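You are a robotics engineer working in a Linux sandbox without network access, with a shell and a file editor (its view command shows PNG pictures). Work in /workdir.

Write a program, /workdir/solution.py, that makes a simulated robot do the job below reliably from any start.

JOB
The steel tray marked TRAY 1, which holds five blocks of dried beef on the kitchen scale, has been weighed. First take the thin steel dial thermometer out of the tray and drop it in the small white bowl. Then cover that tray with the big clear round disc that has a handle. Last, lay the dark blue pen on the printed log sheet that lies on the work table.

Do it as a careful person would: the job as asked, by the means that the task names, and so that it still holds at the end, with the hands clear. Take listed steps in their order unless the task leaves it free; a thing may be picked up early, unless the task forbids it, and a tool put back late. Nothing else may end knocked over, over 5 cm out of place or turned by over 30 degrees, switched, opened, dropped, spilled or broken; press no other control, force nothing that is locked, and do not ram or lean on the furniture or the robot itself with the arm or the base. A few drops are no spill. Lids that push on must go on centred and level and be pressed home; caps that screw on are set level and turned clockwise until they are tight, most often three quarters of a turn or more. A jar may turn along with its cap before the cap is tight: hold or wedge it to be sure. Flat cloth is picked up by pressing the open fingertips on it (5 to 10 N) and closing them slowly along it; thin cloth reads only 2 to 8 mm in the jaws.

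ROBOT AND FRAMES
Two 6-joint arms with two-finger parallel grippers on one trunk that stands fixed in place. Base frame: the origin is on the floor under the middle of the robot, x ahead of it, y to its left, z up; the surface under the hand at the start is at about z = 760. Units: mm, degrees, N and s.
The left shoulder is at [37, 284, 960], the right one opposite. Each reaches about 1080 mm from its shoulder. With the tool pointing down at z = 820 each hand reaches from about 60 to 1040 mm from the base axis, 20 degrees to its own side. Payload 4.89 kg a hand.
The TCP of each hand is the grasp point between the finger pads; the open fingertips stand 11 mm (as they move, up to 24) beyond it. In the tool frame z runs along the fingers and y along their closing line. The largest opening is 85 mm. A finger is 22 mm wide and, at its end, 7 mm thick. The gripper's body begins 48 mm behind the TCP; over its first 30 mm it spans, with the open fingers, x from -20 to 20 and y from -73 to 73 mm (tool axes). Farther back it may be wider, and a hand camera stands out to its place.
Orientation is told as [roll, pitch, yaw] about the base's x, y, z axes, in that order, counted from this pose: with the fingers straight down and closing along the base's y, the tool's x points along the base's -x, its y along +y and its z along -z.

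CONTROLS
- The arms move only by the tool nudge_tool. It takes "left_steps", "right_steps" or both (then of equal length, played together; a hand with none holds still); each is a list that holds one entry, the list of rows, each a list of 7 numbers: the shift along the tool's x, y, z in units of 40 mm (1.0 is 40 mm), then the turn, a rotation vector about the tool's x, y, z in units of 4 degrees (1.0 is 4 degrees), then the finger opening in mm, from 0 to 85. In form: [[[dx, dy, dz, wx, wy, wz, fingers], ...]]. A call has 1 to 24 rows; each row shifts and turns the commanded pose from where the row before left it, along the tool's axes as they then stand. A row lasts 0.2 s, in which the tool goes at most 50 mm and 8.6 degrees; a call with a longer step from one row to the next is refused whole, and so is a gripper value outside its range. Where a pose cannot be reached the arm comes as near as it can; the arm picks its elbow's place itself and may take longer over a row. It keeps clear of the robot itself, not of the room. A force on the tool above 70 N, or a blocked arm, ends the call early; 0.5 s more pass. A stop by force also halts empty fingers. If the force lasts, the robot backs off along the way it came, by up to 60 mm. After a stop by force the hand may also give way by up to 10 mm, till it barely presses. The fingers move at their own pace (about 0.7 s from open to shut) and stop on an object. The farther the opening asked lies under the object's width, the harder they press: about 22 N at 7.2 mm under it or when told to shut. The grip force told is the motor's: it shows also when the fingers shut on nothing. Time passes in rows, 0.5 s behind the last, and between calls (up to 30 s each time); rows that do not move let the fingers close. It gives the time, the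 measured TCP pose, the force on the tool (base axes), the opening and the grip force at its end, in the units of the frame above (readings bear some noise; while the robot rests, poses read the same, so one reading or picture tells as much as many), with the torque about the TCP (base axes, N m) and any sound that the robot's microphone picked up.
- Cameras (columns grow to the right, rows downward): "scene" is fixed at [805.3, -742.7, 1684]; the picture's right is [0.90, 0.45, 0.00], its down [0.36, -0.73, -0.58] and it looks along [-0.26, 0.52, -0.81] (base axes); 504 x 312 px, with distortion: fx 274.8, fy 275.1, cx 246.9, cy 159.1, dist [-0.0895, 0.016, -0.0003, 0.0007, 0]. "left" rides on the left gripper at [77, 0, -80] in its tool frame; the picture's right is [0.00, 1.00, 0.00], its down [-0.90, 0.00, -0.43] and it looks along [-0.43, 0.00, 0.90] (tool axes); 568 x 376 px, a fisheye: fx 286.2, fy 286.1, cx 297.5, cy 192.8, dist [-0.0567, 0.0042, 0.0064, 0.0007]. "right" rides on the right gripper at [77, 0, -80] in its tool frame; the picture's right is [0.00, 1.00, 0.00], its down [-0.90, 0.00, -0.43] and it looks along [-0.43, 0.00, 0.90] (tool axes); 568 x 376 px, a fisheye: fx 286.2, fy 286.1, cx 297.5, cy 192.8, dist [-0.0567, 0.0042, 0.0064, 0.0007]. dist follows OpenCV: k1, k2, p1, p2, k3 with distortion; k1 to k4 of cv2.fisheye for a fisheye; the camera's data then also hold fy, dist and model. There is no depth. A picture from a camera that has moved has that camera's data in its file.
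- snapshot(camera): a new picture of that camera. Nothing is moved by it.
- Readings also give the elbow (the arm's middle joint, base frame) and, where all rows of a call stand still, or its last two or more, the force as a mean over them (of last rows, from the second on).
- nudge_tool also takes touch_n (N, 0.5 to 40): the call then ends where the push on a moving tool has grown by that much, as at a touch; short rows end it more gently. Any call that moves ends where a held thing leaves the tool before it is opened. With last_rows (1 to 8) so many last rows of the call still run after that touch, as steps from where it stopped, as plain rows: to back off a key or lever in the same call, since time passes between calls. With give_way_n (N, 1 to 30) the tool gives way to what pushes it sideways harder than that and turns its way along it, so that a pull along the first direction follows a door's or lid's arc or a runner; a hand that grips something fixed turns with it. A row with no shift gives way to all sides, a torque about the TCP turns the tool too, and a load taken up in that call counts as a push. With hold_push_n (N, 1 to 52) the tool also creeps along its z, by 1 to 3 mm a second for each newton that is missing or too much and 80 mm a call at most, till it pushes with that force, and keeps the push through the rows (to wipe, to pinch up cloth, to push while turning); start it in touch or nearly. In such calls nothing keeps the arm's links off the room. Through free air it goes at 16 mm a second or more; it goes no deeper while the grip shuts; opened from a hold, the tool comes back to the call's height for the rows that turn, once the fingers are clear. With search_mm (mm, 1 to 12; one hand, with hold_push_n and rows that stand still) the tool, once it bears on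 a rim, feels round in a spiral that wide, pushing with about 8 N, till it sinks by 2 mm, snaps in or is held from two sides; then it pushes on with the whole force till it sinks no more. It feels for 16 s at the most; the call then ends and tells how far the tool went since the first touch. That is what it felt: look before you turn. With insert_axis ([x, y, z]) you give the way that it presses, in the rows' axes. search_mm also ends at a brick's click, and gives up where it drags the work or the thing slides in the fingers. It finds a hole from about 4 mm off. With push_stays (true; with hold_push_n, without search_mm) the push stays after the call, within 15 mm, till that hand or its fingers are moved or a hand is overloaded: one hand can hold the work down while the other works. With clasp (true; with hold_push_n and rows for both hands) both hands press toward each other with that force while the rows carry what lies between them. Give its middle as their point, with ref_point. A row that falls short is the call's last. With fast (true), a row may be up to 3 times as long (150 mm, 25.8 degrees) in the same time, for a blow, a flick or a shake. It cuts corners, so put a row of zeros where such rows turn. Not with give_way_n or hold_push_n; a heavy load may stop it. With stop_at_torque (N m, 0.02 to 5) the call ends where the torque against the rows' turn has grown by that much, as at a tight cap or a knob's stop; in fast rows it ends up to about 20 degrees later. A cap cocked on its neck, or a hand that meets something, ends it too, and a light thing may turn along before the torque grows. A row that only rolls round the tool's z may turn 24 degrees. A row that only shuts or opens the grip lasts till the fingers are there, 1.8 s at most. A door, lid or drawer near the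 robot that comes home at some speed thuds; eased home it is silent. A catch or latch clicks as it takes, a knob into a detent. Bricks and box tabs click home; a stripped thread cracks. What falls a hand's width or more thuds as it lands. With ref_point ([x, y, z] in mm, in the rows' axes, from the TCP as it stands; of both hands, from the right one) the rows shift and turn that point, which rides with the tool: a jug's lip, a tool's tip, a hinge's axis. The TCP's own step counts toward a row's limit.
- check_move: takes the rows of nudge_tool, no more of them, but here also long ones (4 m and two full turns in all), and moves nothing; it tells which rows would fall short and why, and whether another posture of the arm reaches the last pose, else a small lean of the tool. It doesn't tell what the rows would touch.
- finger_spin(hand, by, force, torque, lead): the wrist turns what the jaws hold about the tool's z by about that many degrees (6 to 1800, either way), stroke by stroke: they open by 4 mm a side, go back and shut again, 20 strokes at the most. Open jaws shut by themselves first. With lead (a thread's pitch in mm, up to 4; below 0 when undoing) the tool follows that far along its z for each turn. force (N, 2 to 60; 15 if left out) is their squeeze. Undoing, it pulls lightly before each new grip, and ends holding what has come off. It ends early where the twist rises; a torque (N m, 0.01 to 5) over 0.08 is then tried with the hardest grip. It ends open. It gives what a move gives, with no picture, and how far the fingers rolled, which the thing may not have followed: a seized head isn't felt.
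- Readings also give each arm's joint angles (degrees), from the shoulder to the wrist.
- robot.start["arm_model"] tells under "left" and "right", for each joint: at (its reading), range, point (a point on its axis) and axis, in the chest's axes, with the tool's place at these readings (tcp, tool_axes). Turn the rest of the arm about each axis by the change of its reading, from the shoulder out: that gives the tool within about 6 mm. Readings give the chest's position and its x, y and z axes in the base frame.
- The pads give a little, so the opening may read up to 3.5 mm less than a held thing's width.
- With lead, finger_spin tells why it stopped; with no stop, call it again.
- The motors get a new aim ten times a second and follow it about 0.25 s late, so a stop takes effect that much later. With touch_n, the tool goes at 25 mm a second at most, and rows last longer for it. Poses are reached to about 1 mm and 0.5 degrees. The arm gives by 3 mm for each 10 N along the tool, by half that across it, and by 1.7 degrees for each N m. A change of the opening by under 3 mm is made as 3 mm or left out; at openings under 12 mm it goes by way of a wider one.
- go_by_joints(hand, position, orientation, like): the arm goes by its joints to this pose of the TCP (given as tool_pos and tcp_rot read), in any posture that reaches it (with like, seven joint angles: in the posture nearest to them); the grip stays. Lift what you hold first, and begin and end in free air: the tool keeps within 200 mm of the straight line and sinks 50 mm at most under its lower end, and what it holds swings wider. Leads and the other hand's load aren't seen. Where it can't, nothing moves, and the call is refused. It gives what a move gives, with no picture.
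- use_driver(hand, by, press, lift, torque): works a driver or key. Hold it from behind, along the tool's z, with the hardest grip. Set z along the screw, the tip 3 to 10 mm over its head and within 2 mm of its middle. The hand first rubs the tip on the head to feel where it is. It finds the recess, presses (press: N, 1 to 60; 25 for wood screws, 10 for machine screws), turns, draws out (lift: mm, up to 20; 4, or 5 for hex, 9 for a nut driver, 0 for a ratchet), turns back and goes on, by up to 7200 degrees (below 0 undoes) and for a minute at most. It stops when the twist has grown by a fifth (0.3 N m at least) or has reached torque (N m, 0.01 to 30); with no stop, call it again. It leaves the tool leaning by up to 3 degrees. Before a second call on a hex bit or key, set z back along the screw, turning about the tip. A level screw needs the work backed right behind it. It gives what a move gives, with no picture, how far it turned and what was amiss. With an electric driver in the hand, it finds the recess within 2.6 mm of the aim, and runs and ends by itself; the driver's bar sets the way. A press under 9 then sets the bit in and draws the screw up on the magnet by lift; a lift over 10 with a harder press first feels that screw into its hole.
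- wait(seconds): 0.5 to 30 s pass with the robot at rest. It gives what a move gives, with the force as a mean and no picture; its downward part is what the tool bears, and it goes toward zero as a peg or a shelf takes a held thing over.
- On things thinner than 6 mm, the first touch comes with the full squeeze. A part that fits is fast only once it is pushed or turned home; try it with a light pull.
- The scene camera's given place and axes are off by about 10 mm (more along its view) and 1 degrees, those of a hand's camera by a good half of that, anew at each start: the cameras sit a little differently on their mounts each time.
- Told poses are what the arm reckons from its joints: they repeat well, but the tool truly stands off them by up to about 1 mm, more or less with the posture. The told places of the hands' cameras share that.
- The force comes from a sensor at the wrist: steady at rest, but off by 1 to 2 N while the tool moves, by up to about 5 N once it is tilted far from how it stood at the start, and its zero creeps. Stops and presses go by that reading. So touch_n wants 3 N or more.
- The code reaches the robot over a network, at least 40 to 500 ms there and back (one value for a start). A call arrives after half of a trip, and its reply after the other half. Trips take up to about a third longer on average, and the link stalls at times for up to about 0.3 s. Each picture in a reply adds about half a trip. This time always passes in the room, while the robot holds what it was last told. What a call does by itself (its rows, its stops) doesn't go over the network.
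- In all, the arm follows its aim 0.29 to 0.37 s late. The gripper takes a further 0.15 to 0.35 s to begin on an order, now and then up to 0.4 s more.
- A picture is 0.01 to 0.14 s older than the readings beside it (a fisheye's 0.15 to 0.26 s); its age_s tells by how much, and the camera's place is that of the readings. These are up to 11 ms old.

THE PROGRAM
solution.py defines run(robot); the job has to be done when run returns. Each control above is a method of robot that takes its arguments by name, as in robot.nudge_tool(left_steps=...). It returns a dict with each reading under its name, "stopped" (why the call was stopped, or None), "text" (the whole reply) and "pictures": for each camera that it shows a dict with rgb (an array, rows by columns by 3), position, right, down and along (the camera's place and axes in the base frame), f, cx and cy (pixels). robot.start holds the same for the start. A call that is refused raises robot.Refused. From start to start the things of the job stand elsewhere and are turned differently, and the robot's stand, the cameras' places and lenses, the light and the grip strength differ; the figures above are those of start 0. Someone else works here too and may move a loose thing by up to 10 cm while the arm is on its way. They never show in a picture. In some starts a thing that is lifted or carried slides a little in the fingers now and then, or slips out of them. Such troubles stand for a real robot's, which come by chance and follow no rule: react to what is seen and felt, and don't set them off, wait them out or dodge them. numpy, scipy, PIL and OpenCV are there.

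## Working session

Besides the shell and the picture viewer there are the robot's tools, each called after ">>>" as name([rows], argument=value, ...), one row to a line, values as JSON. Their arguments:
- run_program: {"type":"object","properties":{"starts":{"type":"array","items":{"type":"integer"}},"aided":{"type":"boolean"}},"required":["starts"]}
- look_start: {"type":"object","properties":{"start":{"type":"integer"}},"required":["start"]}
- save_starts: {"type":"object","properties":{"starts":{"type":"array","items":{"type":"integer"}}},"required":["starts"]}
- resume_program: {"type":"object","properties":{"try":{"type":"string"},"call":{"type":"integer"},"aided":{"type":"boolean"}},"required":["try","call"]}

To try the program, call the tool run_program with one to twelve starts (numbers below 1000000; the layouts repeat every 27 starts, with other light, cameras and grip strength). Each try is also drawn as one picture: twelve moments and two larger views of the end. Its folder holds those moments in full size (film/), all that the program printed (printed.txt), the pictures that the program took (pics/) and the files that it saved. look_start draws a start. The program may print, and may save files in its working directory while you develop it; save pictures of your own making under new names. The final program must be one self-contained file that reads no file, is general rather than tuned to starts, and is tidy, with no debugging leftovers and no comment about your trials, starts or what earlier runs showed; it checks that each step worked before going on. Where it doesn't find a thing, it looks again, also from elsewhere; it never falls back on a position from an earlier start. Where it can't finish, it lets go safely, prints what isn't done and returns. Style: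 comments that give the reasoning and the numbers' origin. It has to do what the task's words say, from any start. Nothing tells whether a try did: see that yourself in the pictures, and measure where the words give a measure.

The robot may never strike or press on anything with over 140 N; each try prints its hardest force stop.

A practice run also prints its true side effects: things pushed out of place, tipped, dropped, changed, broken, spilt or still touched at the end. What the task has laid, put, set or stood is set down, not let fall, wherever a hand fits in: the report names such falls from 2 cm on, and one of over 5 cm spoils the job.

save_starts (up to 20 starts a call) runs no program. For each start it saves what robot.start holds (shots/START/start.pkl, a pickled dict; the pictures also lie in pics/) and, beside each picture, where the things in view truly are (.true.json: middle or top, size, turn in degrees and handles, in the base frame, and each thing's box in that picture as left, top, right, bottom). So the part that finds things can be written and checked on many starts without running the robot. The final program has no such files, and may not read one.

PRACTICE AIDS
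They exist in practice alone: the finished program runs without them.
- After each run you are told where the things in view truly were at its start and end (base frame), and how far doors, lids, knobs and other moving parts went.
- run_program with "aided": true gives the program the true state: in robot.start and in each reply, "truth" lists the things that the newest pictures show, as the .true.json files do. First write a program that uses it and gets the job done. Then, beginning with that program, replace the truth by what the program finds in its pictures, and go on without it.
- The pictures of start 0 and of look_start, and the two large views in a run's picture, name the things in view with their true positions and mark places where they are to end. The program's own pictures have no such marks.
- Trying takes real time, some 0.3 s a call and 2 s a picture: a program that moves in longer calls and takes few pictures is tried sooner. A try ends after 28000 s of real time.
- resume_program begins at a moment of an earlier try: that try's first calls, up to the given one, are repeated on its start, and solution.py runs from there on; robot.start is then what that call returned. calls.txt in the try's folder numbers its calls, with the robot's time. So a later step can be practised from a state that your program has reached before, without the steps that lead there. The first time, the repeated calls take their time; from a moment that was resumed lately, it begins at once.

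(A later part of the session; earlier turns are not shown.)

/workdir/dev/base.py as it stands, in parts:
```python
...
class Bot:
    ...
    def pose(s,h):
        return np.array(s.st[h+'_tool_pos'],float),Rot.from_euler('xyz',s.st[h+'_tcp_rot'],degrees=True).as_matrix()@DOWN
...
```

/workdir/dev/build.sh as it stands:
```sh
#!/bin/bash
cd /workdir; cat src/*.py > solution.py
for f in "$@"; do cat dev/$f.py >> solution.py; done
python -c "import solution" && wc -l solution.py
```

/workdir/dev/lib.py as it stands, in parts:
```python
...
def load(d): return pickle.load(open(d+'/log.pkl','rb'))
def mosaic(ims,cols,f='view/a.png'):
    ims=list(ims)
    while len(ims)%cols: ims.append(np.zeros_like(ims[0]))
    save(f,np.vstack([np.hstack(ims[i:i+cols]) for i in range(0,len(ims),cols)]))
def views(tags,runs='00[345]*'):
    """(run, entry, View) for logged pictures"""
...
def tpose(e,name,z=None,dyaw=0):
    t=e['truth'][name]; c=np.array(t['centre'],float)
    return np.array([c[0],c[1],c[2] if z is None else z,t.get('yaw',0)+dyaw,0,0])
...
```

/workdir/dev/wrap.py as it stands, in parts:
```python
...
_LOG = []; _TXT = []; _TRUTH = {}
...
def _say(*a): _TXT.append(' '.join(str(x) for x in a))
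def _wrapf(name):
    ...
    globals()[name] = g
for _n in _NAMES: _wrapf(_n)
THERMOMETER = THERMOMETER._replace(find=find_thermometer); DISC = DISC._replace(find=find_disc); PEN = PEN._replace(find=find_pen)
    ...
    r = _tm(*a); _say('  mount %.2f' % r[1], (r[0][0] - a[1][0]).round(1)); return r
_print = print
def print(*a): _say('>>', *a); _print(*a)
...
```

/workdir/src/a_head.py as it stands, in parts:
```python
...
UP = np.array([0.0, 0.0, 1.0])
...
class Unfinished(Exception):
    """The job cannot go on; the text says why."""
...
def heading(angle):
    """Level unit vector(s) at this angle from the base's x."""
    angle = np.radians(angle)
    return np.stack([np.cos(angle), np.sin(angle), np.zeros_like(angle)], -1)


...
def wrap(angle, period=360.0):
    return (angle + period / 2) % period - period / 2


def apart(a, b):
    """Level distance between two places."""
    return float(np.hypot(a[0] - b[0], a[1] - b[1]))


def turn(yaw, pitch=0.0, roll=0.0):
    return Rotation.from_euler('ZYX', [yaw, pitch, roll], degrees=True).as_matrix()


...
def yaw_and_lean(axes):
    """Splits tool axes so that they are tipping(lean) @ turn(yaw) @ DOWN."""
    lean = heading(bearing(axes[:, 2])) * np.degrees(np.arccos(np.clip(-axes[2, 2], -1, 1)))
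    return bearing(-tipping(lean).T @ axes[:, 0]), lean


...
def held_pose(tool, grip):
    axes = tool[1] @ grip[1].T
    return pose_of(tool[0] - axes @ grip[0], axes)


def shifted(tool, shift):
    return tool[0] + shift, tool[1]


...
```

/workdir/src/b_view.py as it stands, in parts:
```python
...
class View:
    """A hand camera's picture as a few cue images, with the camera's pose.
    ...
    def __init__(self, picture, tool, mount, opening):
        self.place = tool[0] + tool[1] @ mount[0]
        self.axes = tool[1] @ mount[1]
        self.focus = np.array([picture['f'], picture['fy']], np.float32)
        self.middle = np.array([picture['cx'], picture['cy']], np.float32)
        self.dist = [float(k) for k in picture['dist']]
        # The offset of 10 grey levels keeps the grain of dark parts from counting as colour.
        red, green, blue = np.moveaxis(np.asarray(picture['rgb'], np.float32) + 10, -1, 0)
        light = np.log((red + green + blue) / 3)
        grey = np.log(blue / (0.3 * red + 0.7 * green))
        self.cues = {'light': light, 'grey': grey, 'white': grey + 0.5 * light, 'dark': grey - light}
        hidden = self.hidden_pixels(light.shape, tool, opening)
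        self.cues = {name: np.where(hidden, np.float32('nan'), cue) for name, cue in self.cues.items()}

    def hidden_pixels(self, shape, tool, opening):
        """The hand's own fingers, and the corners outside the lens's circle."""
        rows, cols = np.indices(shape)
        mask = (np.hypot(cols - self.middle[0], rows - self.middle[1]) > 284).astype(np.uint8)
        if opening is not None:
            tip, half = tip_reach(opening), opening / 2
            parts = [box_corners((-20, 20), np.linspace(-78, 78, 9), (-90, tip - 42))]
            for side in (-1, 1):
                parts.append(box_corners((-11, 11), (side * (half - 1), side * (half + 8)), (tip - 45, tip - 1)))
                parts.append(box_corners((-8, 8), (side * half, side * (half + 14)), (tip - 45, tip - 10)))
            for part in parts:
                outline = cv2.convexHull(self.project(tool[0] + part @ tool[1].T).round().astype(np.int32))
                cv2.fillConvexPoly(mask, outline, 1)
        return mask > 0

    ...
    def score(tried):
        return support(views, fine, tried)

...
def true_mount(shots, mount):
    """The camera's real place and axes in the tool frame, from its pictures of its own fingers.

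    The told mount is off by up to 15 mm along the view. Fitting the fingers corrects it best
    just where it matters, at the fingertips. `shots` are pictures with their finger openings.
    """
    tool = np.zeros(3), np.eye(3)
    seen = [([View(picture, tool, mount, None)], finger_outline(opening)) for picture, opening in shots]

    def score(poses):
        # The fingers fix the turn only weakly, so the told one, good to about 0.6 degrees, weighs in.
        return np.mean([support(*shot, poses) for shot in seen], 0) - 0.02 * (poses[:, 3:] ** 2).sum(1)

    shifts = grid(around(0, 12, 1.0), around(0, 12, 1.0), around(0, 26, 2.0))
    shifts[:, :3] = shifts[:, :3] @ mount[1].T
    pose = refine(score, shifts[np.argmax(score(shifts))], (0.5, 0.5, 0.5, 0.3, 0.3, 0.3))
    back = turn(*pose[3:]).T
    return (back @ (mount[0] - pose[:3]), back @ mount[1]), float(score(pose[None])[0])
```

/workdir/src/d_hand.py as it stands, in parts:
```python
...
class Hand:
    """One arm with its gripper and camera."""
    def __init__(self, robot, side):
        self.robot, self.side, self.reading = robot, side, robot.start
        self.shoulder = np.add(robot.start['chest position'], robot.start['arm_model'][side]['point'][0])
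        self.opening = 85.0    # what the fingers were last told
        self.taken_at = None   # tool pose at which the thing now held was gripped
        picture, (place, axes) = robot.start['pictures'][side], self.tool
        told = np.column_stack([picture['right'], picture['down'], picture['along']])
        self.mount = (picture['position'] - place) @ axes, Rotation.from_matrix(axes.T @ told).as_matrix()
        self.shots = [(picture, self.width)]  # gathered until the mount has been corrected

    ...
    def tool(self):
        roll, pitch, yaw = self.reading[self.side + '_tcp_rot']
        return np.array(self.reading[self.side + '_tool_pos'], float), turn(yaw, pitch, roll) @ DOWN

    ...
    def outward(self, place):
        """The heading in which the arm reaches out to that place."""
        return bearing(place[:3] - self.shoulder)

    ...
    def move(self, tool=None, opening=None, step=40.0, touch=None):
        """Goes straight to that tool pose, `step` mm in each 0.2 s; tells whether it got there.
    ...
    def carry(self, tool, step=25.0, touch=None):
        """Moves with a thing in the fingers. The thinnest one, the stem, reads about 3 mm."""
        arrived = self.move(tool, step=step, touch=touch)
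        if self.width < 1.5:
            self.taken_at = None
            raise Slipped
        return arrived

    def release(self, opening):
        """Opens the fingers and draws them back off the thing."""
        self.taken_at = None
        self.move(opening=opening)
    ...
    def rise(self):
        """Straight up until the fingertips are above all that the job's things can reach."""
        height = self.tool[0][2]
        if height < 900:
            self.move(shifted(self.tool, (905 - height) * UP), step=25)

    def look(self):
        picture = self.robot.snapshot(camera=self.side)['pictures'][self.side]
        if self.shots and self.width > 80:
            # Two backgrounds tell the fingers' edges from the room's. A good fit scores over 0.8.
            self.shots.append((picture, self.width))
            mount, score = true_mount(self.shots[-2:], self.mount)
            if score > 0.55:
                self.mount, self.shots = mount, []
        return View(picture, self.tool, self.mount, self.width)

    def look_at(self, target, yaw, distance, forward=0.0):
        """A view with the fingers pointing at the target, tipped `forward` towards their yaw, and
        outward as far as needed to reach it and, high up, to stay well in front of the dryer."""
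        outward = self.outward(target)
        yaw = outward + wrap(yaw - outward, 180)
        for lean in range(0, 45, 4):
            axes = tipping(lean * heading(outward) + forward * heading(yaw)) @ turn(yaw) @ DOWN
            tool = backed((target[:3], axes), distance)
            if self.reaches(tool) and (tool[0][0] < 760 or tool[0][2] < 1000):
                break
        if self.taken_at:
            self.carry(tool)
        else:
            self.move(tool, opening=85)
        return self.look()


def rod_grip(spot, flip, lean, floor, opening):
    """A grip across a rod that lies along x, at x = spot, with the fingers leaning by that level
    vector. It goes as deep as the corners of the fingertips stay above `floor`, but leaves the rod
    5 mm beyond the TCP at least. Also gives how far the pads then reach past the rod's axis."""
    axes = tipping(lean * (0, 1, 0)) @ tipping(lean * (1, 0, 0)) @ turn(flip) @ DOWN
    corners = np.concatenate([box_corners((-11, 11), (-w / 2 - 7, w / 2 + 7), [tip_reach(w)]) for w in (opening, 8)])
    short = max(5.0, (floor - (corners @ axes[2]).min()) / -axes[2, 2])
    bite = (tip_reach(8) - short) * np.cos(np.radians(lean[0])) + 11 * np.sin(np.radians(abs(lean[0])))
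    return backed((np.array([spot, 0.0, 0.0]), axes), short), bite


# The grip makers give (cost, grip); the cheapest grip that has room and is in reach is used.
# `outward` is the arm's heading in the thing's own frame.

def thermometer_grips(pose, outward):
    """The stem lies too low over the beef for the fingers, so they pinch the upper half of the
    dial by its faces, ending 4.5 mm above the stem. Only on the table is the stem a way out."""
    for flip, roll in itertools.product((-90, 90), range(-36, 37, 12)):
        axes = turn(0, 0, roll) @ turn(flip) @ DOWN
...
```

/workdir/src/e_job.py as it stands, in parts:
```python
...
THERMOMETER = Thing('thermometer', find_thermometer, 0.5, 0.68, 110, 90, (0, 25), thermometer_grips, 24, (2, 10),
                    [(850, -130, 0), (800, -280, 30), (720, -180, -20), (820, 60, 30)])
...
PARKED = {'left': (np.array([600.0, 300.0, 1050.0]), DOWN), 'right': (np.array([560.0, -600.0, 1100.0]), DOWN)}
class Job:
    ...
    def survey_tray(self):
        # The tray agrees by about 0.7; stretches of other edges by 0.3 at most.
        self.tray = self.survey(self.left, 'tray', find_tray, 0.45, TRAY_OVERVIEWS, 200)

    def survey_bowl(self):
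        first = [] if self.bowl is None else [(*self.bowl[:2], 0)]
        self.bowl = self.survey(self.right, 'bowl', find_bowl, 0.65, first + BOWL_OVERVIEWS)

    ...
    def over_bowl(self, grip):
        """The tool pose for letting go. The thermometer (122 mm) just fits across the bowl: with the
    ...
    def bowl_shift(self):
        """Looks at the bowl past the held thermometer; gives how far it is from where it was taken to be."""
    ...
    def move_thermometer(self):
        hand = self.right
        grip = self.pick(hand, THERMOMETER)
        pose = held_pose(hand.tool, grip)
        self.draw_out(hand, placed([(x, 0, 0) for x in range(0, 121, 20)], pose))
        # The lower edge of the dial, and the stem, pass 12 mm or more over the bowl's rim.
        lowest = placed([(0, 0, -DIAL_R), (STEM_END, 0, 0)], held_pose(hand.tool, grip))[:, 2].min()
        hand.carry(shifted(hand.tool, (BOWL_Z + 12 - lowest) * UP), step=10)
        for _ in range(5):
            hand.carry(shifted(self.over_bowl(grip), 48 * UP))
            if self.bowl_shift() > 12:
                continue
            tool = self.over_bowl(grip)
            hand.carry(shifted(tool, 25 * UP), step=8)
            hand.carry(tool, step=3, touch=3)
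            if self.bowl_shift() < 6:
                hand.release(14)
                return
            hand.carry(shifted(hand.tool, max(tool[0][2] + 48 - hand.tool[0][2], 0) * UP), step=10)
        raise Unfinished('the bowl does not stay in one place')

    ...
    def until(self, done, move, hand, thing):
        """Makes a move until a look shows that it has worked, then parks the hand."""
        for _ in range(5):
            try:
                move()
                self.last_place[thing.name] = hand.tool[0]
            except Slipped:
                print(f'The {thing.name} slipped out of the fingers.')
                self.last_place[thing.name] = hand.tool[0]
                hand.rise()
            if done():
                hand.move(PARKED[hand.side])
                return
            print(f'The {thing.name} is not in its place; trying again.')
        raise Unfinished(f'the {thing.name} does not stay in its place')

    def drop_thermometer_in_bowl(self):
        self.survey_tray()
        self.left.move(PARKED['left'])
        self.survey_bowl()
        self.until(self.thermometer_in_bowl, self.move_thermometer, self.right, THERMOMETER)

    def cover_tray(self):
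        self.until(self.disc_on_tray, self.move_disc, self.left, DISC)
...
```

```bash
cd /workdir && python - <<'E'
import re
def sub(f,a,b):
    s=open(f).read(); assert s.count(a)==1,(f,a,s.count(a)); open(f,'w').write(s.replace(a,b))
sub('src/d_hand.py','''        arrived = self.move(tool, step=step, touch=touch)
        if self.width < 1.5:
            self.taken_at = None
            raise Slipped
        return arrived
''','''        arrived = self.move(tool, step=step, touch=touch)
        stopped = self.reading['stopped'] or ''
        if self.width < 1.5 or 'left the tool' in stopped:
            self.taken_at = None
            raise Slipped
        if stopped and not touch:
            raise Unfinished(f'the {self.side} hand ran into something')
        return arrived
''')
sub('src/d_hand.py','''            self.move(tool, opening=85)
        return self.look()
''','''            self.move(tool, opening=85)
        return self.look()

    def correct_aim(self, find, pose):
        """Looks once more, turned, at a thing that it has just found, and gives its better pose.

        The fingers leave the camera's aim off by up to 1.3 degrees, 8 mm in an overview. That error
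        turns with the hand, so it is the turn about the fingertips that makes the two views agree.
        """
        pivot, before = np.array([0.0, 0.0, 10.0]), self.tool
        yaw = self.outward(pose) + 85 * np.sign(wrap(self.outward(pose) - yaw_and_lean(before[1])[0]))
        again, seen = find([self.look_at(pose, yaw, 290)], pose, 25)
        # How far each found place moves for a turn about the tool's x and y.
        rates = [np.cross(axes.T[:2], found[:3] - place - axes @ pivot).T[:2]
                 for found, (place, axes) in ((pose, before), (again, self.tool))]
        angles = np.linalg.solve(rates[0] - rates[1], (again - pose)[:2])
        if seen < 0.4 or np.degrees(np.linalg.norm(angles)) > 2.5:
            return pose
        fix = Rotation.from_rotvec([*angles, 0]).as_matrix()
        self.mount = fix @ (self.mount[0] - pivot) + pivot, fix @ self.mount[1]
        return np.r_[pose[:2] + rates[0] @ angles, pose[2:]]
''')
sub('src/e_job.py','''        self.survey_tray()
        self.left.move(PARKED['left'])
        self.survey_bowl()
''','''        self.survey_tray()
        self.tray = self.left.correct_aim(find_tray, self.tray)
        self.left.move(PARKED['left'])
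        self.survey_bowl()
        self.bowl = self.right.correct_aim(find_bowl, self.bowl)
''')
sub('src/e_job.py','''        for _ in range(5):
            hand.carry(shifted(self.over_bowl(grip), 48 * UP))
            if self.bowl_shift() > 12:
''','''        for _ in range(5):
            # The stem swings round as the hand turns. So that it clears the counter, 150 mm behind
            # the tray's middle, the hand turns no farther out than that middle.
            above = shifted(self.over_bowl(grip), 48 * UP)
            for stop in (hand.tool, above):
                too_far = held_pose(stop, grip)[0] - self.tray[0]
                if too_far > 10:
                    hand.carry(shifted(stop, -too_far * heading(0)))
            hand.carry(above)
            if self.bowl_shift() > 12:
''')
sub('src/e_job.py','''        """Makes a move until a look shows that it has worked, then parks the hand."""
        for _ in range(5):
            try:
                move()
                self.last_place[thing.name] = hand.tool[0]
            except Slipped:
                print(f'The {thing.name} slipped out of the fingers.')
                self.last_place[thing.name] = hand.tool[0]
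                hand.rise()
            if done():
''','''        """Makes a move until a look shows that it has worked, then parks the hand. Only the
        thermometer may get to its place by falling; the others are taken up again and set down."""
        for _ in range(6):
            try:
                move()
                fell = False
            except Slipped:
                print(f'The {thing.name} slipped out of the fingers.')
                fell = True
            self.last_place[thing.name] = hand.tool[0]
            hand.rise()
            if done() and (thing is THERMOMETER or not fell):
''')
sub('dev/wrap.py','''_print = print''','''_ca = Hand.correct_aim
def _c(self, find, pose):
    m = self.mount[1]; p = _ca(self, find, pose); T = _TRUTH.get('steel tray' if self.side == 'left' else 'small bowl')
    _say('  aim', Rotation.from_matrix(self.mount[1] @ m.T).as_rotvec(degrees=True).round(2), 'left', (p[:2] - T['centre'][:2]).round(1) if T else ''); return p
Hand.correct_aim = _c
_print = print''')
E
cat dev/sum.py
cat > dev/drop.py <<'E'

# ================= fault injection: opens the fingers part way through the n-th move with a thing
_PLAN = {}   # filled below: start signature -> list of (thing, mm travelled since the grip)
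_STATE = {'n': 0, 'plan': None, 'dist': 0.0, 'name': None}
_pick = Job.pick
def _p(self, hand, thing):
    g = _pick(self, hand, thing); _STATE['dist'] = 0.0; _STATE['name'] = thing.name; return g
Job.pick = _p
_carry = Hand.carry
def _cy(self, tool, step=25.0, touch=None):
    plan = _STATE['plan']
    if plan is None:
        rs = np.random.RandomState(int(abs(self.robot.start['pictures']['left']['f']) * 1000) % 100000)
        plan = _STATE['plan'] = {n: list(rs.uniform(*r, k)) for n, (r, k) in _DROPS.items()}; _say('PLAN', plan)
    todo = plan.get(_STATE['name']) or []; d = float(np.linalg.norm(tool[0] - self.tool[0]))
    if todo and _STATE['dist'] + d > todo[0]:
        path = self.path(tool, 3); k = int((todo.pop(0) - _STATE['dist']) / d * (len(path) - 1))
        _carry(self, path[k], step, touch); _say('INJECT drop', _STATE['name']); self.move(opening=self.width + 7); self.move(); self.taken_at = None
        raise Slipped
    _STATE['dist'] += d
    return _carry(self, tool, step, touch)
Hand.carry = _cy
E
echo "_DROPS = {}" > dev/dropcfg.py; dev/build.sh wrap
```

```text
import sys,glob,re
for d in sorted(sum([glob.glob('runs/'+g+'*') for g in sys.argv[1].split(',')],[])):
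    L=open(d+'/trace.txt').read().splitlines(); o=[]
    for l in L:
        m=re.match(r'\s+#(\d+) find_(\w+) .*seen (\S+) (err \[([^\]]*)\])?',l)
        if m: o.append('%s%s%s'%({'thermometer':'th','held_disc':'hd'}.get(m[2],m[2]),m[3][1:],'(%s)'%','.join(str(int(float(x))) for x in m[5].split()) if m[5] and max(abs(float(x)) for x in m[5].split())>4 else ''))
        elif 'dark_patch' in l: o.append('dark'+l.split()[-1])
        elif 'mount' in l: o.append('m'+l.split()[1])
        elif 'NOT THERE' in l: o.append('<touch z%s>'%re.search(r'\[([^\]]*)\]',l)[1].split()[2] if 'force on the tool changed' in l else '<<'+l[:170]+'>>')
        elif 'MOVED' in l: o.append('{'+l.strip()+'}')
        elif l.startswith('>>'): o.append('|' if 'Done' in l else '**'+l[3:]+'**')
        elif 'Error' in l: o.append(l)
    print(d[5:],' '.join(o))
1102 solution.py
```

>>> run_program(starts=[18,10], aided=true)

```text
start 18: the program ran to its end; ended at 191 s after 94 calls; force stops 0; side effects: none; picture: runs/008_start18/film.png
truly, at the start (base frame, mm): dial thermometer middle [895.0, -178.0, 819.0], turned 4.0 degrees; small bowl middle [987.0, -360.0, 794.0], turned -71.0 degrees; clear baffle disc middle [434.0, -367.0, 778.0], turned -176.0 degrees; steel tray middle [897.0, 33.0, 806.0], turned -96.0 degrees; ballpoint pen middle [585.0, 196.0, 765.0], turned -99.0 degrees; batch log sheet middle [809.0, 291.0, 760.0], its own corners [[694.0, 425.0, 760.0], [707.0, 147.0, 760.0], [923.0, 156.0, 760.0], [910.0, 435.0, 760.0]], 100% lying open; beef and onion block middle [869.0, -174.0, 807.0], turned -96.0 degrees; beef and onion block middle [882.0, -81.0, 807.0], turned -96.0 degrees; mixing bowl middle [680.0, -660.0, 810.0], turned -90.0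 degrees; scale on key middle [788.0, 93.0, 785.0], slid to -0.0 (shut 0.0, open 2.0); door latch middle [985.0, 43.0, 1213.0], turned to 0.0 degrees (shut 0.0, open 90.0); jar lid middle [855.0, -590.0, 768.0], turned -90.0 degrees
truly, at the end (base frame, mm): dial thermometer middle [1019.0, -379.0, 811.0], turned -161.0 degrees; small bowl middle [987.0, -360.0, 794.0], turned -71.0 degrees; clear baffle disc middle [898.0, 32.0, 835.0], turned -137.0 degrees; steel tray middle [897.0, 33.0, 806.0], turned -96.0 degrees; ballpoint pen middle [748.0, 296.0, 765.0], turned -88.0 degrees; batch log sheet middle [809.0, 291.0, 760.0], its own corners [[694.0, 425.0, 760.0], [707.0, 147.0, 760.0], [923.0, 156.0, 760.0], [910.0, 435.0, 760.0]], 100% lying open; mixing bowl middle [680.0, -660.0, 810.0], turned -90.0 degrees; paper clip middle [801.0, 409.0, 761.0], turned -86.0 degrees; scale on key middle [788.0, 93.0, 785.0], slid to -0.0 (shut 0.0, open 2.0); scoop middle [665.0, -825.0, 781.0], turned 0.0 degrees; dark beef block middle [915.0, 215.0, 807.0], turned -96.0 degrees; marker pen middle [799.0, -687.0, 768.0], turned 178.0 degrees; dark beef block middle [904.0, 122.0, 807.0], turned -96.0 degrees; tare key middle [779.0, 6.0, 785.0], slid to -0.0 (shut 0.0, open 2.0); jar lid middle [855.0, -590.0, 768.0], turned -90.0 degrees; open foil bag middle [610.0, -975.0, 883.0]
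truly, parts that move: scale on key slides from 0 (shut) to 2 (open) mm: -0 at the start, -0 to -0 on the way, -0 at the end; door latch turns from 0 (shut) to 90 (open) degrees: 0 at the start, 0 to 0 on the way, 0 at the end; tare key slides from 0 (shut) to 2 (open) mm: -0 at the start, -0 to -0 on the way, -0 at the end; dryer door turns from 0 (shut) to 115 (open) degrees: 0 at the start, 0 to 0 on the way, 0 at the end; flashlight tail button slides from 0 (shut) to 2 (open) mm: -0 at the start, -0 to -0 on the way, -0 at the end
Done: thermometer into the bowl.
Done: disc onto the tray.
The pen was not gripped well; looking again.
Done: pen onto the log sheet.

start 10: the program ran to its end; ended at 184 s after 94 calls; force stops 0; side effects: none; picture: runs/008_start10/film.png
truly, at the start (base frame, mm): dial thermometer middle [895.0, -128.0, 819.0], turned 4.0 degrees; small bowl middle [870.0, -298.0, 794.0], turned -7.0 degrees; clear baffle disc middle [541.0, -200.0, 778.0], turned 93.0 degrees; steel tray middle [897.0, 83.0, 806.0], turned -96.0 degrees; ballpoint pen middle [696.0, 58.0, 765.0], turned -75.0 degrees; batch log sheet middle [809.0, 341.0, 760.0], its own corners [[694.0, 475.0, 760.0], [707.0, 197.0, 760.0], [923.0, 206.0, 760.0], [910.0, 485.0, 760.0]], 100% lying open; scale on key middle [788.0, 143.0, 785.0], slid to -0.0 (shut 0.0, open 2.0); tare key middle [779.0, 56.0, 785.0], slid to -0.0 (shut 0.0, open 2.0)
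truly, at the end (base frame, mm): dial thermometer middle [900.0, -293.0, 809.0], turned -7.0 degrees; small bowl middle [870.0, -298.0, 794.0], turned -8.0 degrees; clear baffle disc middle [892.0, 89.0, 835.0], turned 124.0 degrees; steel tray middle [897.0, 83.0, 806.0], turned -96.0 degrees; ballpoint pen middle [753.0, 345.0, 765.0], turned -87.0 degrees; batch log sheet middle [809.0, 341.0, 760.0], its own corners [[694.0, 475.0, 760.0], [707.0, 197.0, 760.0], [923.0, 206.0, 760.0], [910.0, 485.0, 760.0]], 100% lying open; mixing bowl middle [680.0, -610.0, 810.0], turned -90.0 degrees; scale on key middle [788.0, 143.0, 785.0], slid to -0.0 (shut 0.0, open 2.0); scoop middle [665.0, -775.0, 781.0], turned 0.0 degrees; paper clip middle [801.0, 459.0, 761.0], turned -86.0 degrees; open foil bag middle [610.0, -925.0, 883.0]; dark beef block middle [915.0, 265.0, 807.0], turned -96.0 degrees; tare key middle [779.0, 56.0, 785.0], slid to -0.0 (shut 0.0, open 2.0); dark beef block middle [904.0, 172.0, 807.0], turned -96.0 degrees; marker pen middle [799.0, -637.0, 768.0], turned 178.0 degrees; marker cap middle [797.0, -687.0, 768.0], turned 177.0 degrees
truly, parts that move: scale on key slides from 0 (shut) to 2 (open) mm: -0 at the start, -0 to -0 on the way, -0 at the end; tare key slides from 0 (shut) to 2 (open) mm: -0 at the start, -0 to -0 on the way, -0 at the end; door latch turns from 0 (shut) to 90 (open) degrees: 0 at the start, 0 to 0 on the way, 0 at the end; dryer door turns from 0 (shut) to 115 (open) degrees: 0 at the start, 0 to 0 on the way, 0 at the end; flashlight tail button slides from 0 (shut) to 2 (open) mm: -0 at the start, -0 to -0 on the way, -0 at the end
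Done: thermometer into the bowl.
Done: disc onto the tray.
The pen slipped out of the fingers.
The pen is not in its place; trying again.
Done: pen onto the log sheet.
```

```bash
cd /workdir && sed -i "s/        elif 'mount' in l/        elif '  aim' in l: o.append(re.sub(r'\\\\s+',' ',l))\n        elif 'INJECT' in l: o.append('INJECT')\n&/" dev/sum.py && python dev/sum.py 008; grep -A9 'find_bowl' runs/008_start18/trace.txt | sed -n 18,45p | cut -c1-150;  cat > /tmp/a.py <<'E'
exec(open('dev/lib.py').read())
ims=[]
for d in ('runs/008_start18','runs/008_start10'):
    L=load(d); b=[i for i,e in enumerate(L) if e['tag']=='bowl']
    ims+=[np.asarray(L[i]['pic']['rgb']) for i in (3,b[-2],b[-1],len(L)-1)]
mosaic([cv2.resize(i,None,fx=.7,fy=.7,interpolation=cv2.INTER_AREA) for i in ims],4)
E
python /tmp/a.py
```

```text
008_start10 m0.81 tray.67(-8,-4,0) tray.79(-1,11,0)  aim [-1.02 -1.83 -0. ] left [0.1 1.5] m0.90 bowl.98 bowl.99  aim [ 0.29 0.2 -0. ] left [-0.4 -0.9] th.79 th.90 bowl.85 bowl.76 bowl.91 dark0.41 | disc.91(6,-1,0) disc.82(2,-5,0) hd.29 hd.18 hd.27 <touch z853.> tray.64 disc.76(5,1,0) | sheet.78 pen.89(6,3,0) pen.95(4,-7,0) <<139.7 l [654. 365. 806.] yaw -86 lean 15 w 0.0 F [0. 0. 0.] el 108 NOT THERE [660. 417. 806.] stopped in row 11 (left hand): the held thing left the tool; the commanded p>> **The pen slipped out of the fingers.** sheet.76 pen.94(8,3,0) **The pen is not in its place; trying again.** pen.92(7,0,0) pen.94 sheet.76(5,4,0) pen.96(7,2,0) |
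008_start18 m0.78 tray.72 tray.79(-5,5,0)  aim [-1.44 -0.11 0. ] left [0.8 3. ] m0.87 bowl.92 bowl.95  aim [ 0.35 -0.11 -0. ] left [-1. -0.] th.73 th.89 bowl.92 bowl.99 bowl.99 dark0.46 | disc.83(6,4,0) disc.94 hd.44 hd.43 hd.41 <touch z855.> tray.59(-1,10,0) disc.65(0,7,0) | sheet.76(0,8,0) pen.94 pen.92(5,1,0) <touch z794.> **The pen was not gripped well; looking again.** pen.85(6,14,0) pen.92 sheet.78(1,9,0) pen.96(3,5,0) |
 67.2 r [ 942. -334.  853.] yaw -134 lean 25 w 14.5 F [-0. -1.  1.] el 38 
 69.2 r [ 941. -355.  899.] yaw -134 lean 25 w 14.5 F [-0. -0. -0.] el 35 
 70.4 r [ 941. -355.  905.] yaw -134 lean 25 w 14.5 F [-0. -0. -0.] el 34 
 77.0 r [ 960. -361.  955.] yaw 4 lean 12 w 85.3 F [0. 0. 0.] el 37 
  #11 find_bowl [ 987. -361.  828.    0.    0.    0.] seen 0.99 err [-0. -1.  0.] true yaw -71.0 tilt 0 0.0s
  dark_patch 0.46
 80.9 r [ 560. -600. 1098.] yaw -0 lean 0 w 85.3 F [ 0. -0. -0.] el 94 
>> Done: thermometer into the bowl.
 84.7 l [ 451. -221. 1100.] yaw -45 lean 0 w 85.3 F [ 0. -0. -0.] el 49 
  #12 find_disc [ 440. -363.  790.    3.    0.    0.] seen 0.83 err [ 6.  4. -0.] true yaw -176.0 tilt 0 0.6s
 88.6 l [ 388. -365.  932.] yaw 3 lean 20 w 85.3 F [ 1. -0.  0.] el 50 
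 90.4 l [ 441. -363.  941.] yaw 3 lean 0 w 85.3 F [-0. -0.  0.] el 28 
  #14 find_disc [ 435. -364.  790.    4.    0.    0.] seen 0.94 err [ 1.  3. -0.] true yaw -176.0 tilt 0 0.3s
 92.4 l [ 429. -351.  880.] yaw 4 lean 12 w 33.6 F [ 1. -0. -0.] el 60 
```

View /workdir/view/a.png

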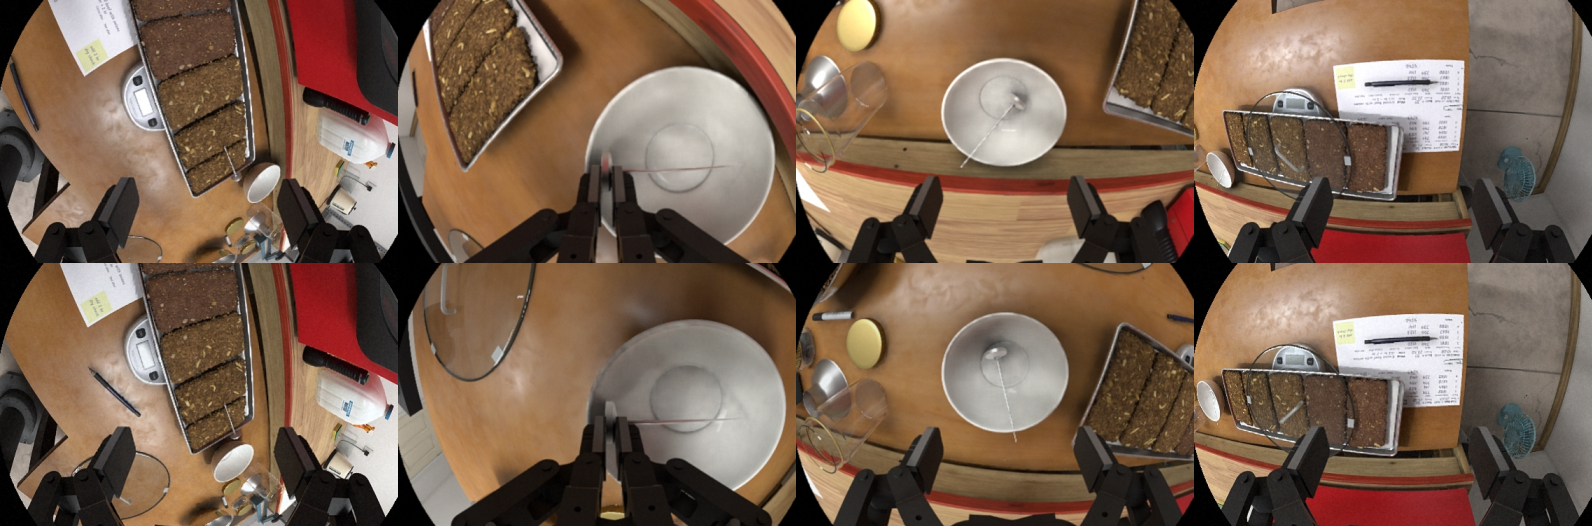

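```bash
cd /workdir && cat > dev/ed.py <<'E'
def sub(f,a,b):
    f='/workdir/'+f; s=open(f).read(); assert s.count(a)==1,(f,a,s.count(a)); open(f,'w').write(s.replace(a,b))
def between(f,a,b,new):
    f='/workdir/'+f; s=open(f).read(); assert s.count(a)==1,(f,a,s.count(a)); i=s.index(a); j=s.index(b,i+1); open(f,'w').write(s[:i]+new+s[j:])
E
python - <<'E'
exec(open('dev/ed.py').read())
sub('src/b_view.py','''        self.place = tool[0] + tool[1] @ mount[0]
        self.axes = tool[1] @ mount[1]
''','''        self.tool = tool
        self.set_mount(mount)
''')
sub('src/b_view.py','''    def hidden_pixels(self''','''    def set_mount(self, mount):
        self.place = self.tool[0] + self.tool[1] @ mount[0]
        self.axes = self.tool[1] @ mount[1]

    def hidden_pixels(self''')
sub('src/b_view.py','''    return (back @ (mount[0] - pose[:3]), back @ mount[1]), float(score(pose[None])[0])
''','''    return (back @ (mount[0] - pose[:3]), back @ mount[1]), float(score(pose[None])[0])


def true_aim(views, mount, find, pose):
    """The mount turned about the fingertips until two views agree on a thing, and the thing's pose.

    The fingers leave the camera's aim off by up to 1.3 degrees, 8 mm in an overview. That error
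    turns with the hand, so it shows as a gap between views taken a quarter turn apart.
    """
    def together(mount):
        for view in views:
            view.set_mount(mount)
        return find(views, pose, 20)

    pivot, turned, before = np.array([0.0, 0.0, 10.0]), mount, together(mount)
    # How far the thing seems to move for a turn about the tool's x and y. In a slanting view it
    # is up to twice that, so each round makes only 0.6 of the turn.
    rates = [np.cross(axes.T[:2], pose[:3] - place - axes @ pivot).T[:2] for place, axes in (v.tool for v in views)]
    for _ in range(4):
        gap = find(views[1:], pose, 20)[0] - find(views[:1], pose, 20)[0]
        fix = Rotation.from_rotvec([*0.6 * np.linalg.solve(rates[0] - rates[1], gap[:2]), 0]).as_matrix()
        turned = fix @ (turned[0] - pivot) + pivot, fix @ turned[1]
        after = together(turned)
    # The bound is twice the worst error: a thing that was moved between the views asks for more.
    if after[1] > before[1] and Rotation.from_matrix(turned[1].T @ mount[1]).magnitude() < np.radians(2.6):
        return turned, after[0]
    return mount, pose
''')
between('src/d_hand.py','    def correct_aim','\n\ndef rod_grip','''    def correct_aim(self, find, pose):
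        """Looks from another side at the thing that it has just found; gives its better pose."""
        first, outward = self.view, self.outward(pose)
        yaw = outward + np.copysign(85, wrap(outward - yaw_and_lean(self.tool[1])[0]))
        self.mount, pose = true_aim([first, self.look_at(pose, yaw, 290)], self.mount, find, pose)
        return pose
''')
sub('src/d_hand.py','''        return View(picture, self.tool, self.mount, self.width)
''','''        self.view = View(picture, self.tool, self.mount, self.width)
        return self.view
''')
sub('src/d_hand.py','''        self.taken_at = None   # tool pose at which the thing now held was gripped
''','''        self.taken_at = None   # tool pose at which the thing now held was gripped
        self.view = None       # the newest one
''')
sub('dev/wrap.py','''    m = self.mount[1]; p = _ca(self, find, pose);''','''    m = self.mount[1]; p = _ca(self, _RAW[self.side], pose); _LOG[-1]['tag'] = 'tray' if self.side == 'left' else 'bowl';''')
sub('dev/wrap.py','''for _n in _NAMES: _wrapf(_n)''','''_RAW = {'left': find_tray, 'right': find_bowl}
for _n in _NAMES: _wrapf(_n)''')
E
cat > /tmp/a.py <<'E'
exec(open('dev/lib.py').read())
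for d in ('008_start10','008_start18'):
  for tag,f,name,z in (('tray',find_tray,'steel tray',817),('bowl',find_bowl,'small bowl',828)):
    V=list(views(tag,d))[:2]; vs=[v for _,_,v in V]; v=vs[0]
    m=((v.place-v.tool[0])@v.tool[1],v.tool[1].T@v.axes); T=tpose(V[0][1],name,z)
    p,s=f(vs[:1],T,50); t=time.time(); m2,p2=true_aim(vs,m,f,p)
    print(d,tag,(p-T)[:2],(p2-T)[:2],Rotation.from_matrix(m2[1]@m[1].T).as_rotvec(degrees=True),f(vs,T,20)[1],time.time()-t)
E
python /tmp/a.py; python dev/t_cal.py 007_start18 008_start18 2>&1 | tail -4
```

```text
008_start10 tray [-8.51 -4.07] [-1.42 -1.32] [-0.48 -1.02 -0.  ] 0.762345843221627 2.3890023231506348
008_start10 bowl [0.5 0.5] [-0.5 -0.5] [ 0.21  0.15 -0.  ] 0.9878345926602681 0.3934462070465088
008_start18 tray [ 0.   -4.38] [-1.34  1.74] [-0.61  0.06  0.  ] 0.7422796212709867 2.313642740249634
008_start18 bowl [-1.5   1.75] [-0.5   0.25] [ 0.26 -0.08 -0.  ] 0.9292982021967571 0.447005033493042
008_start18 start 0.548
   6 0.634 [-0.1   0.01 -0.07 -0.37  0.04 -0.07] fingers [0.75 0.81]
   7 0.635 [ 0.14  0.06 -0.26 -0.38  0.01  0.04  0.22] fingers [0.75 0.79]
   9 0.635 [ 0.88  1.01 -0.68 -0.7   0.33 -0.13  0.39  1.92 -1.45] fingers [0.74 0.8 ]
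```

```bash
cd /workdir && echo "_DROPS = {'thermometer': ((25, 170), 1), 'disc': ((150, 480), 1), 'pen': ((20, 330), 1)}" > dev/dropcfg.py; dev/build.sh wrap drop dropcfg
```

```text
1146 solution.py
```

>>> run_program(starts=[6,11,12,14], aided=true)

```text
start 6: the program ran to its end; ended at 279 s after 94 calls; force stops 0; side effects: none; picture: runs/009_start6/film.png
truly, at the start (base frame, mm): dial thermometer middle [895.0, -128.0, 819.0], turned 4.0 degrees; small bowl middle [868.0, -288.0, 794.0], turned -171.0 degrees; clear baffle disc middle [457.0, -213.0, 778.0], turned -107.0 degrees; steel tray middle [897.0, 83.0, 806.0], turned -96.0 degrees; ballpoint pen middle [665.0, 306.0, 765.0], turned -81.0 degrees; batch log sheet middle [809.0, 341.0, 760.0], its own corners [[694.0, 475.0, 760.0], [707.0, 197.0, 760.0], [923.0, 206.0, 760.0], [910.0, 485.0, 760.0]], 100% lying open; scale on key middle [788.0, 143.0, 785.0], slid to -0.0 (shut 0.0, open 2.0); mixing bowl middle [680.0, -610.0, 810.0], turned -90.0 degrees; beef and onion block middle [869.0, -124.0, 807.0], turned -96.0 degrees
truly, at the end (base frame, mm): dial thermometer middle [896.0, -204.0, 821.0], turned -7.0 degrees; small bowl middle [788.0, -279.0, 794.0], turned -169.0 degrees; clear baffle disc middle [457.0, -213.0, 778.0], turned -107.0 degrees; steel tray middle [897.0, 83.0, 806.0], turned -96.0 degrees; ballpoint pen middle [665.0, 306.0, 765.0], turned -81.0 degrees; batch log sheet middle [809.0, 341.0, 760.0], its own corners [[694.0, 475.0, 760.0], [707.0, 197.0, 760.0], [923.0, 206.0, 760.0], [910.0, 485.0, 760.0]], 100% lying open; beef and onion block middle [869.0, -124.0, 807.0], turned -96.0 degrees; beef and onion block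 middle [882.0, -31.0, 807.0], turned -96.0 degrees; tare key middle [779.0, 56.0, 785.0], slid to -0.0 (shut 0.0, open 2.0); beef and onion block middle [894.0, 71.0, 807.0], turned -96.0 degrees; baking paper liner middle [897.0, 83.0, 799.0], its own corners [[833.0, 339.0, 799.0], [781.0, -154.0, 799.0], [961.0, -173.0, 799.0], [1013.0, 321.0, 799.0]], 100% lying open; kitchen scale middle [850.0, 91.0, 778.0], turned -96.0 degrees; scale on key middle [788.0, 143.0, 785.0], slid to -0.0 (shut 0.0, open 2.0); dark beef block middle [904.0, 172.0, 807.0], turned -96.0 degrees; flashlight middle [1122.0, -21.0, 970.0], turned -70.0 degrees; flashlight tail button middle [1122.0, -21.0, 1057.0], slid to -0.0 (shut 0.0, open 2.0)
truly, parts that move: scale on key slides from 0 (shut) to 2 (open) mm: -0 at the start, -0 to -0 on the way, -0 at the end; door latch turns from 0 (shut) to 90 (open) degrees: 0 at the start, 0 to 0 on the way, 0 at the end; tare key slides from 0 (shut) to 2 (open) mm: -0 at the start, -0 to -0 on the way, -0 at the end; dryer door turns from 0 (shut) to 115 (open) degrees: 0 at the start, 0 to 0 on the way, 0 at the end; flashlight tail button slides from 0 (shut) to 2 (open) mm: -0 at the start, -0 to -0 on the way, -0 at the end
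The thermometer slipped out of the fingers.
The thermometer is not in its place; trying again.
Stopped, because the thermometer was not found. Not done: thermometer into the bowl, disc onto the tray, pen onto the log sheet.

start 11: the program ran to its end; ended at 234 s after 82 calls; force stops 0; side effects: none; picture: runs/009_start11/film.png
truly, at the start (base frame, mm): dial thermometer middle [895.0, -128.0, 819.0], turned 4.0 degrees; small bowl middle [925.0, -374.0, 794.0], turned 55.0 degrees; clear baffle disc middle [556.0, -233.0, 778.0], turned 7.0 degrees; steel tray middle [897.0, 83.0, 806.0], turned -96.0 degrees; ballpoint pen middle [561.0, 114.0, 765.0], turned -85.0 degrees; batch log sheet middle [809.0, 341.0, 760.0], its own corners [[694.0, 475.0, 760.0], [707.0, 197.0, 760.0], [923.0, 206.0, 760.0], [910.0, 485.0, 760.0]], 100% lying open; scale on key middle [788.0, 143.0, 785.0], slid to -0.0 (shut 0.0, open 2.0); tare key middle [779.0, 56.0, 785.0], slid to -0.0 (shut 0.0, open 2.0); mixing bowl middle [680.0, -610.0, 810.0], turned -90.0 degrees
truly, at the end (base frame, mm): dial thermometer middle [891.0, -212.0, 821.0], turned -5.0 degrees; small bowl middle [925.0, -374.0, 794.0], turned 55.0 degrees; clear baffle disc middle [556.0, -233.0, 778.0], turned 7.0 degrees; steel tray middle [897.0, 83.0, 806.0], turned -96.0 degrees; ballpoint pen middle [561.0, 114.0, 765.0], turned -85.0 degrees; batch log sheet middle [809.0, 341.0, 760.0], its own corners [[694.0, 475.0, 760.0], [707.0, 197.0, 760.0], [923.0, 206.0, 760.0], [910.0, 485.0, 760.0]], 100% lying open; beef and onion block middle [869.0, -125.0, 807.0], turned -96.0 degrees; beef and onion block middle [882.0, -31.0, 807.0], turned -96.0 degrees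; tare key middle [779.0, 56.0, 785.0], slid to -0.0 (shut 0.0, open 2.0); beef and onion block middle [894.0, 71.0, 807.0], turned -96.0 degrees; baking paper liner middle [897.0, 83.0, 799.0], its own corners [[833.0, 339.0, 799.0], [781.0, -154.0, 799.0], [961.0, -173.0, 799.0], [1013.0, 321.0, 799.0]], 100% lying open; kitchen scale middle [850.0, 91.0, 778.0], turned -96.0 degrees; scale on key middle [788.0, 143.0, 785.0], slid to -0.0 (shut 0.0, open 2.0); dark beef block middle [904.0, 172.0, 807.0], turned -96.0 degrees; flashlight middle [1122.0, -21.0, 970.0], turned -70.0 degrees; flashlight tail button middle [1122.0, -21.0, 1057.0], slid to -0.0 (shut 0.0, open 2.0)
truly, parts that move: scale on key slides from 0 (shut) to 2 (open) mm: -0 at the start, -0 to -0 on the way, -0 at the end; tare key slides from 0 (shut) to 2 (open) mm: -0 at the start, -0 to -0 on the way, -0 at the end; door latch turns from 0 (shut) to 90 (open) degrees: 0 at the start, 0 to 0 on the way, 0 at the end; dryer door turns from 0 (shut) to 115 (open) degrees: 0 at the start, 0 to 0 on the way, 0 at the end; flashlight tail button slides from 0 (shut) to 2 (open) mm: -0 at the start, -0 to -0 on the way, -0 at the end
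The thermometer slipped out of the fingers.
The thermometer is not in its place; trying again.
Stopped, because the thermometer was not found. Not done: thermometer into the bowl, disc onto the tray, pen onto the log sheet.

start 12: the program ran to its end; ended at 263 s after 94 calls; force stops 0; side effects: none; picture: runs/009_start12/film.png
truly, at the start (base frame, mm): dial thermometer middle [895.0, -128.0, 819.0], turned 4.0 degrees; small bowl middle [756.0, -379.0, 794.0], turned 179.0 degrees; clear baffle disc middle [501.0, -316.0, 778.0], turned -91.0 degrees; steel tray middle [897.0, 83.0, 806.0], turned -96.0 degrees; ballpoint pen middle [597.0, 67.0, 765.0], turned 41.0 degrees; batch log sheet middle [809.0, 341.0, 760.0], its own corners [[694.0, 475.0, 760.0], [707.0, 197.0, 760.0], [923.0, 206.0, 760.0], [910.0, 485.0, 760.0]], 100% lying open; scale on key middle [788.0, 143.0, 785.0], slid to -0.0 (shut 0.0, open 2.0); tare key middle [779.0, 56.0, 785.0], slid to -0.0 (shut 0.0, open 2.0); beef and onion block middle [869.0, -124.0, 807.0], turned -96.0 degrees
truly, at the end (base frame, mm): dial thermometer middle [894.0, -211.0, 821.0], turned -1.0 degrees; small bowl middle [756.0, -379.0, 794.0], turned 179.0 degrees; clear baffle disc middle [501.0, -316.0, 778.0], turned -91.0 degrees; steel tray middle [897.0, 83.0, 806.0], turned -96.0 degrees; ballpoint pen middle [597.0, 67.0, 765.0], turned 41.0 degrees; batch log sheet middle [809.0, 341.0, 760.0], its own corners [[694.0, 475.0, 760.0], [707.0, 197.0, 760.0], [923.0, 206.0, 760.0], [910.0, 485.0, 760.0]], 100% lying open; beef and onion block middle [869.0, -125.0, 807.0], turned -96.0 degrees; beef and onion block middle [882.0, -31.0, 807.0], turned -96.0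 degrees; tare key middle [779.0, 56.0, 785.0], slid to -0.0 (shut 0.0, open 2.0); beef and onion block middle [894.0, 71.0, 807.0], turned -96.0 degrees; baking paper liner middle [897.0, 83.0, 799.0], its own corners [[833.0, 339.0, 799.0], [781.0, -154.0, 799.0], [961.0, -173.0, 799.0], [1013.0, 321.0, 799.0]], 100% lying open; kitchen scale middle [850.0, 91.0, 778.0], turned -96.0 degrees; scale on key middle [788.0, 143.0, 785.0], slid to -0.0 (shut 0.0, open 2.0); dark beef block middle [904.0, 172.0, 807.0], turned -96.0 degrees; flashlight middle [1122.0, -21.0, 970.0], turned -70.0 degrees; flashlight tail button middle [1122.0, -21.0, 1057.0], slid to -0.0 (shut 0.0, open 2.0)
truly, parts that move: scale on key slides from 0 (shut) to 2 (open) mm: -0 at the start, -0 to -0 on the way, -0 at the end; tare key slides from 0 (shut) to 2 (open) mm: -0 at the start, -0 to -0 on the way, -0 at the end; door latch turns from 0 (shut) to 90 (open) degrees: 0 at the start, 0 to 0 on the way, 0 at the end; dryer door turns from 0 (shut) to 115 (open) degrees: 0 at the start, 0 to 0 on the way, 0 at the end; flashlight tail button slides from 0 (shut) to 2 (open) mm: -0 at the start, -0 to -0 on the way, -0 at the end
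The thermometer slipped out of the fingers.
The thermometer is not in its place; trying again.
Stopped, because the thermometer was not found. Not done: thermometer into the bowl, disc onto the tray, pen onto the log sheet.

start 14: the program ran to its end; ended at 264 s after 90 calls; force stops 0; side effects: none; picture: runs/009_start14/film.png
truly, at the start (base frame, mm): dial thermometer middle [845.0, -128.0, 819.0], turned 4.0 degrees; small bowl middle [867.0, -391.0, 794.0], turned 1.0 degrees; clear baffle disc middle [422.0, -172.0, 778.0], turned 145.0 degrees; steel tray middle [847.0, 83.0, 806.0], turned -96.0 degrees; ballpoint pen middle [558.0, 136.0, 765.0], turned -26.0 degrees; batch log sheet middle [759.0, 341.0, 760.0], its own corners [[644.0, 475.0, 760.0], [657.0, 197.0, 760.0], [873.0, 206.0, 760.0], [860.0, 485.0, 760.0]], 100% lying open; scale on key middle [738.0, 143.0, 785.0], slid to -0.0 (shut 0.0, open 2.0); dark beef block middle [865.0, 265.0, 807.0], turned -96.0 degrees; tare key middle [729.0, 56.0, 785.0], slid to -0.0 (shut 0.0, open 2.0); dark beef block middle [854.0, 172.0, 807.0], turned -96.0 degrees; paper clip middle [751.0, 459.0, 761.0], turned -86.0 degrees; kitchen scale middle [800.0, 91.0, 778.0], turned -96.0 degrees; beef and onion block middle [844.0, 71.0, 807.0], turned -96.0 degrees; baking paper liner middle [847.0, 83.0, 799.0], its own corners [[783.0, 339.0, 799.0], [731.0, -154.0, 799.0], [911.0, -173.0, 799.0], [963.0, 321.0, 799.0]], 100% lying open; dryer door middle [982.0, 269.0, 1236.0], turned to 0.0 degrees (shut 0.0, open 115.0); beef and onion block middle [819.0, -124.0, 807.0], turned -96.0 degrees
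truly, at the end (base frame, mm): dial thermometer middle [839.0, -228.0, 821.0], turned 5.0 degrees; small bowl middle [867.0, -391.0, 794.0], turned 1.0 degrees; clear baffle disc middle [422.0, -172.0, 778.0], turned 145.0 degrees; steel tray middle [847.0, 83.0, 806.0], turned -96.0 degrees; ballpoint pen middle [558.0, 136.0, 765.0], turned -26.0 degrees; batch log sheet middle [759.0, 341.0, 760.0], its own corners [[644.0, 475.0, 760.0], [657.0, 197.0, 760.0], [873.0, 206.0, 760.0], [860.0, 485.0, 760.0]], 100% lying open; beef and onion block middle [819.0, -124.0, 807.0], turned -96.0 degrees; beef and onion block middle [832.0, -31.0, 807.0], turned -96.0 degrees; tare key middle [729.0, 56.0, 785.0], slid to -0.0 (shut 0.0, open 2.0); beef and onion block middle [844.0, 71.0, 807.0], turned -96.0 degrees; baking paper liner middle [847.0, 83.0, 799.0], its own corners [[783.0, 339.0, 799.0], [731.0, -154.0, 799.0], [911.0, -173.0, 799.0], [963.0, 321.0, 799.0]], 100% lying open; kitchen scale middle [800.0, 91.0, 778.0], turned -96.0 degrees; scale on key middle [738.0, 143.0, 785.0], slid to -0.0 (shut 0.0, open 2.0); dark beef block middle [854.0, 172.0, 807.0], turned -96.0 degrees; flashlight middle [1072.0, -21.0, 970.0], turned -70.0 degrees; flashlight tail button middle [1072.0, -21.0, 1057.0], slid to -0.0 (shut 0.0, open 2.0)
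truly, parts that move: scale on key slides from 0 (shut) to 2 (open) mm: -0 at the start, -0 to -0 on the way, -0 at the end; tare key slides from 0 (shut) to 2 (open) mm: -0 at the start, -0 to -0 on the way, -0 at the end; dryer door turns from 0 (shut) to 115 (open) degrees: 0 at the start, 0 to 0 on the way, 0 at the end; flashlight tail button slides from 0 (shut) to 2 (open) mm: -0 at the start, -0 to -0 on the way, -0 at the end; door latch turns from 0 (shut) to 90 (open) degrees: 0 at the start, 0 to 0 on the way, 0 at the end
The thermometer slipped out of the fingers.
The thermometer is not in its place; trying again.
Stopped, because the thermometer was not found. Not done: thermometer into the bowl, disc onto the tray, pen onto the log sheet.
```

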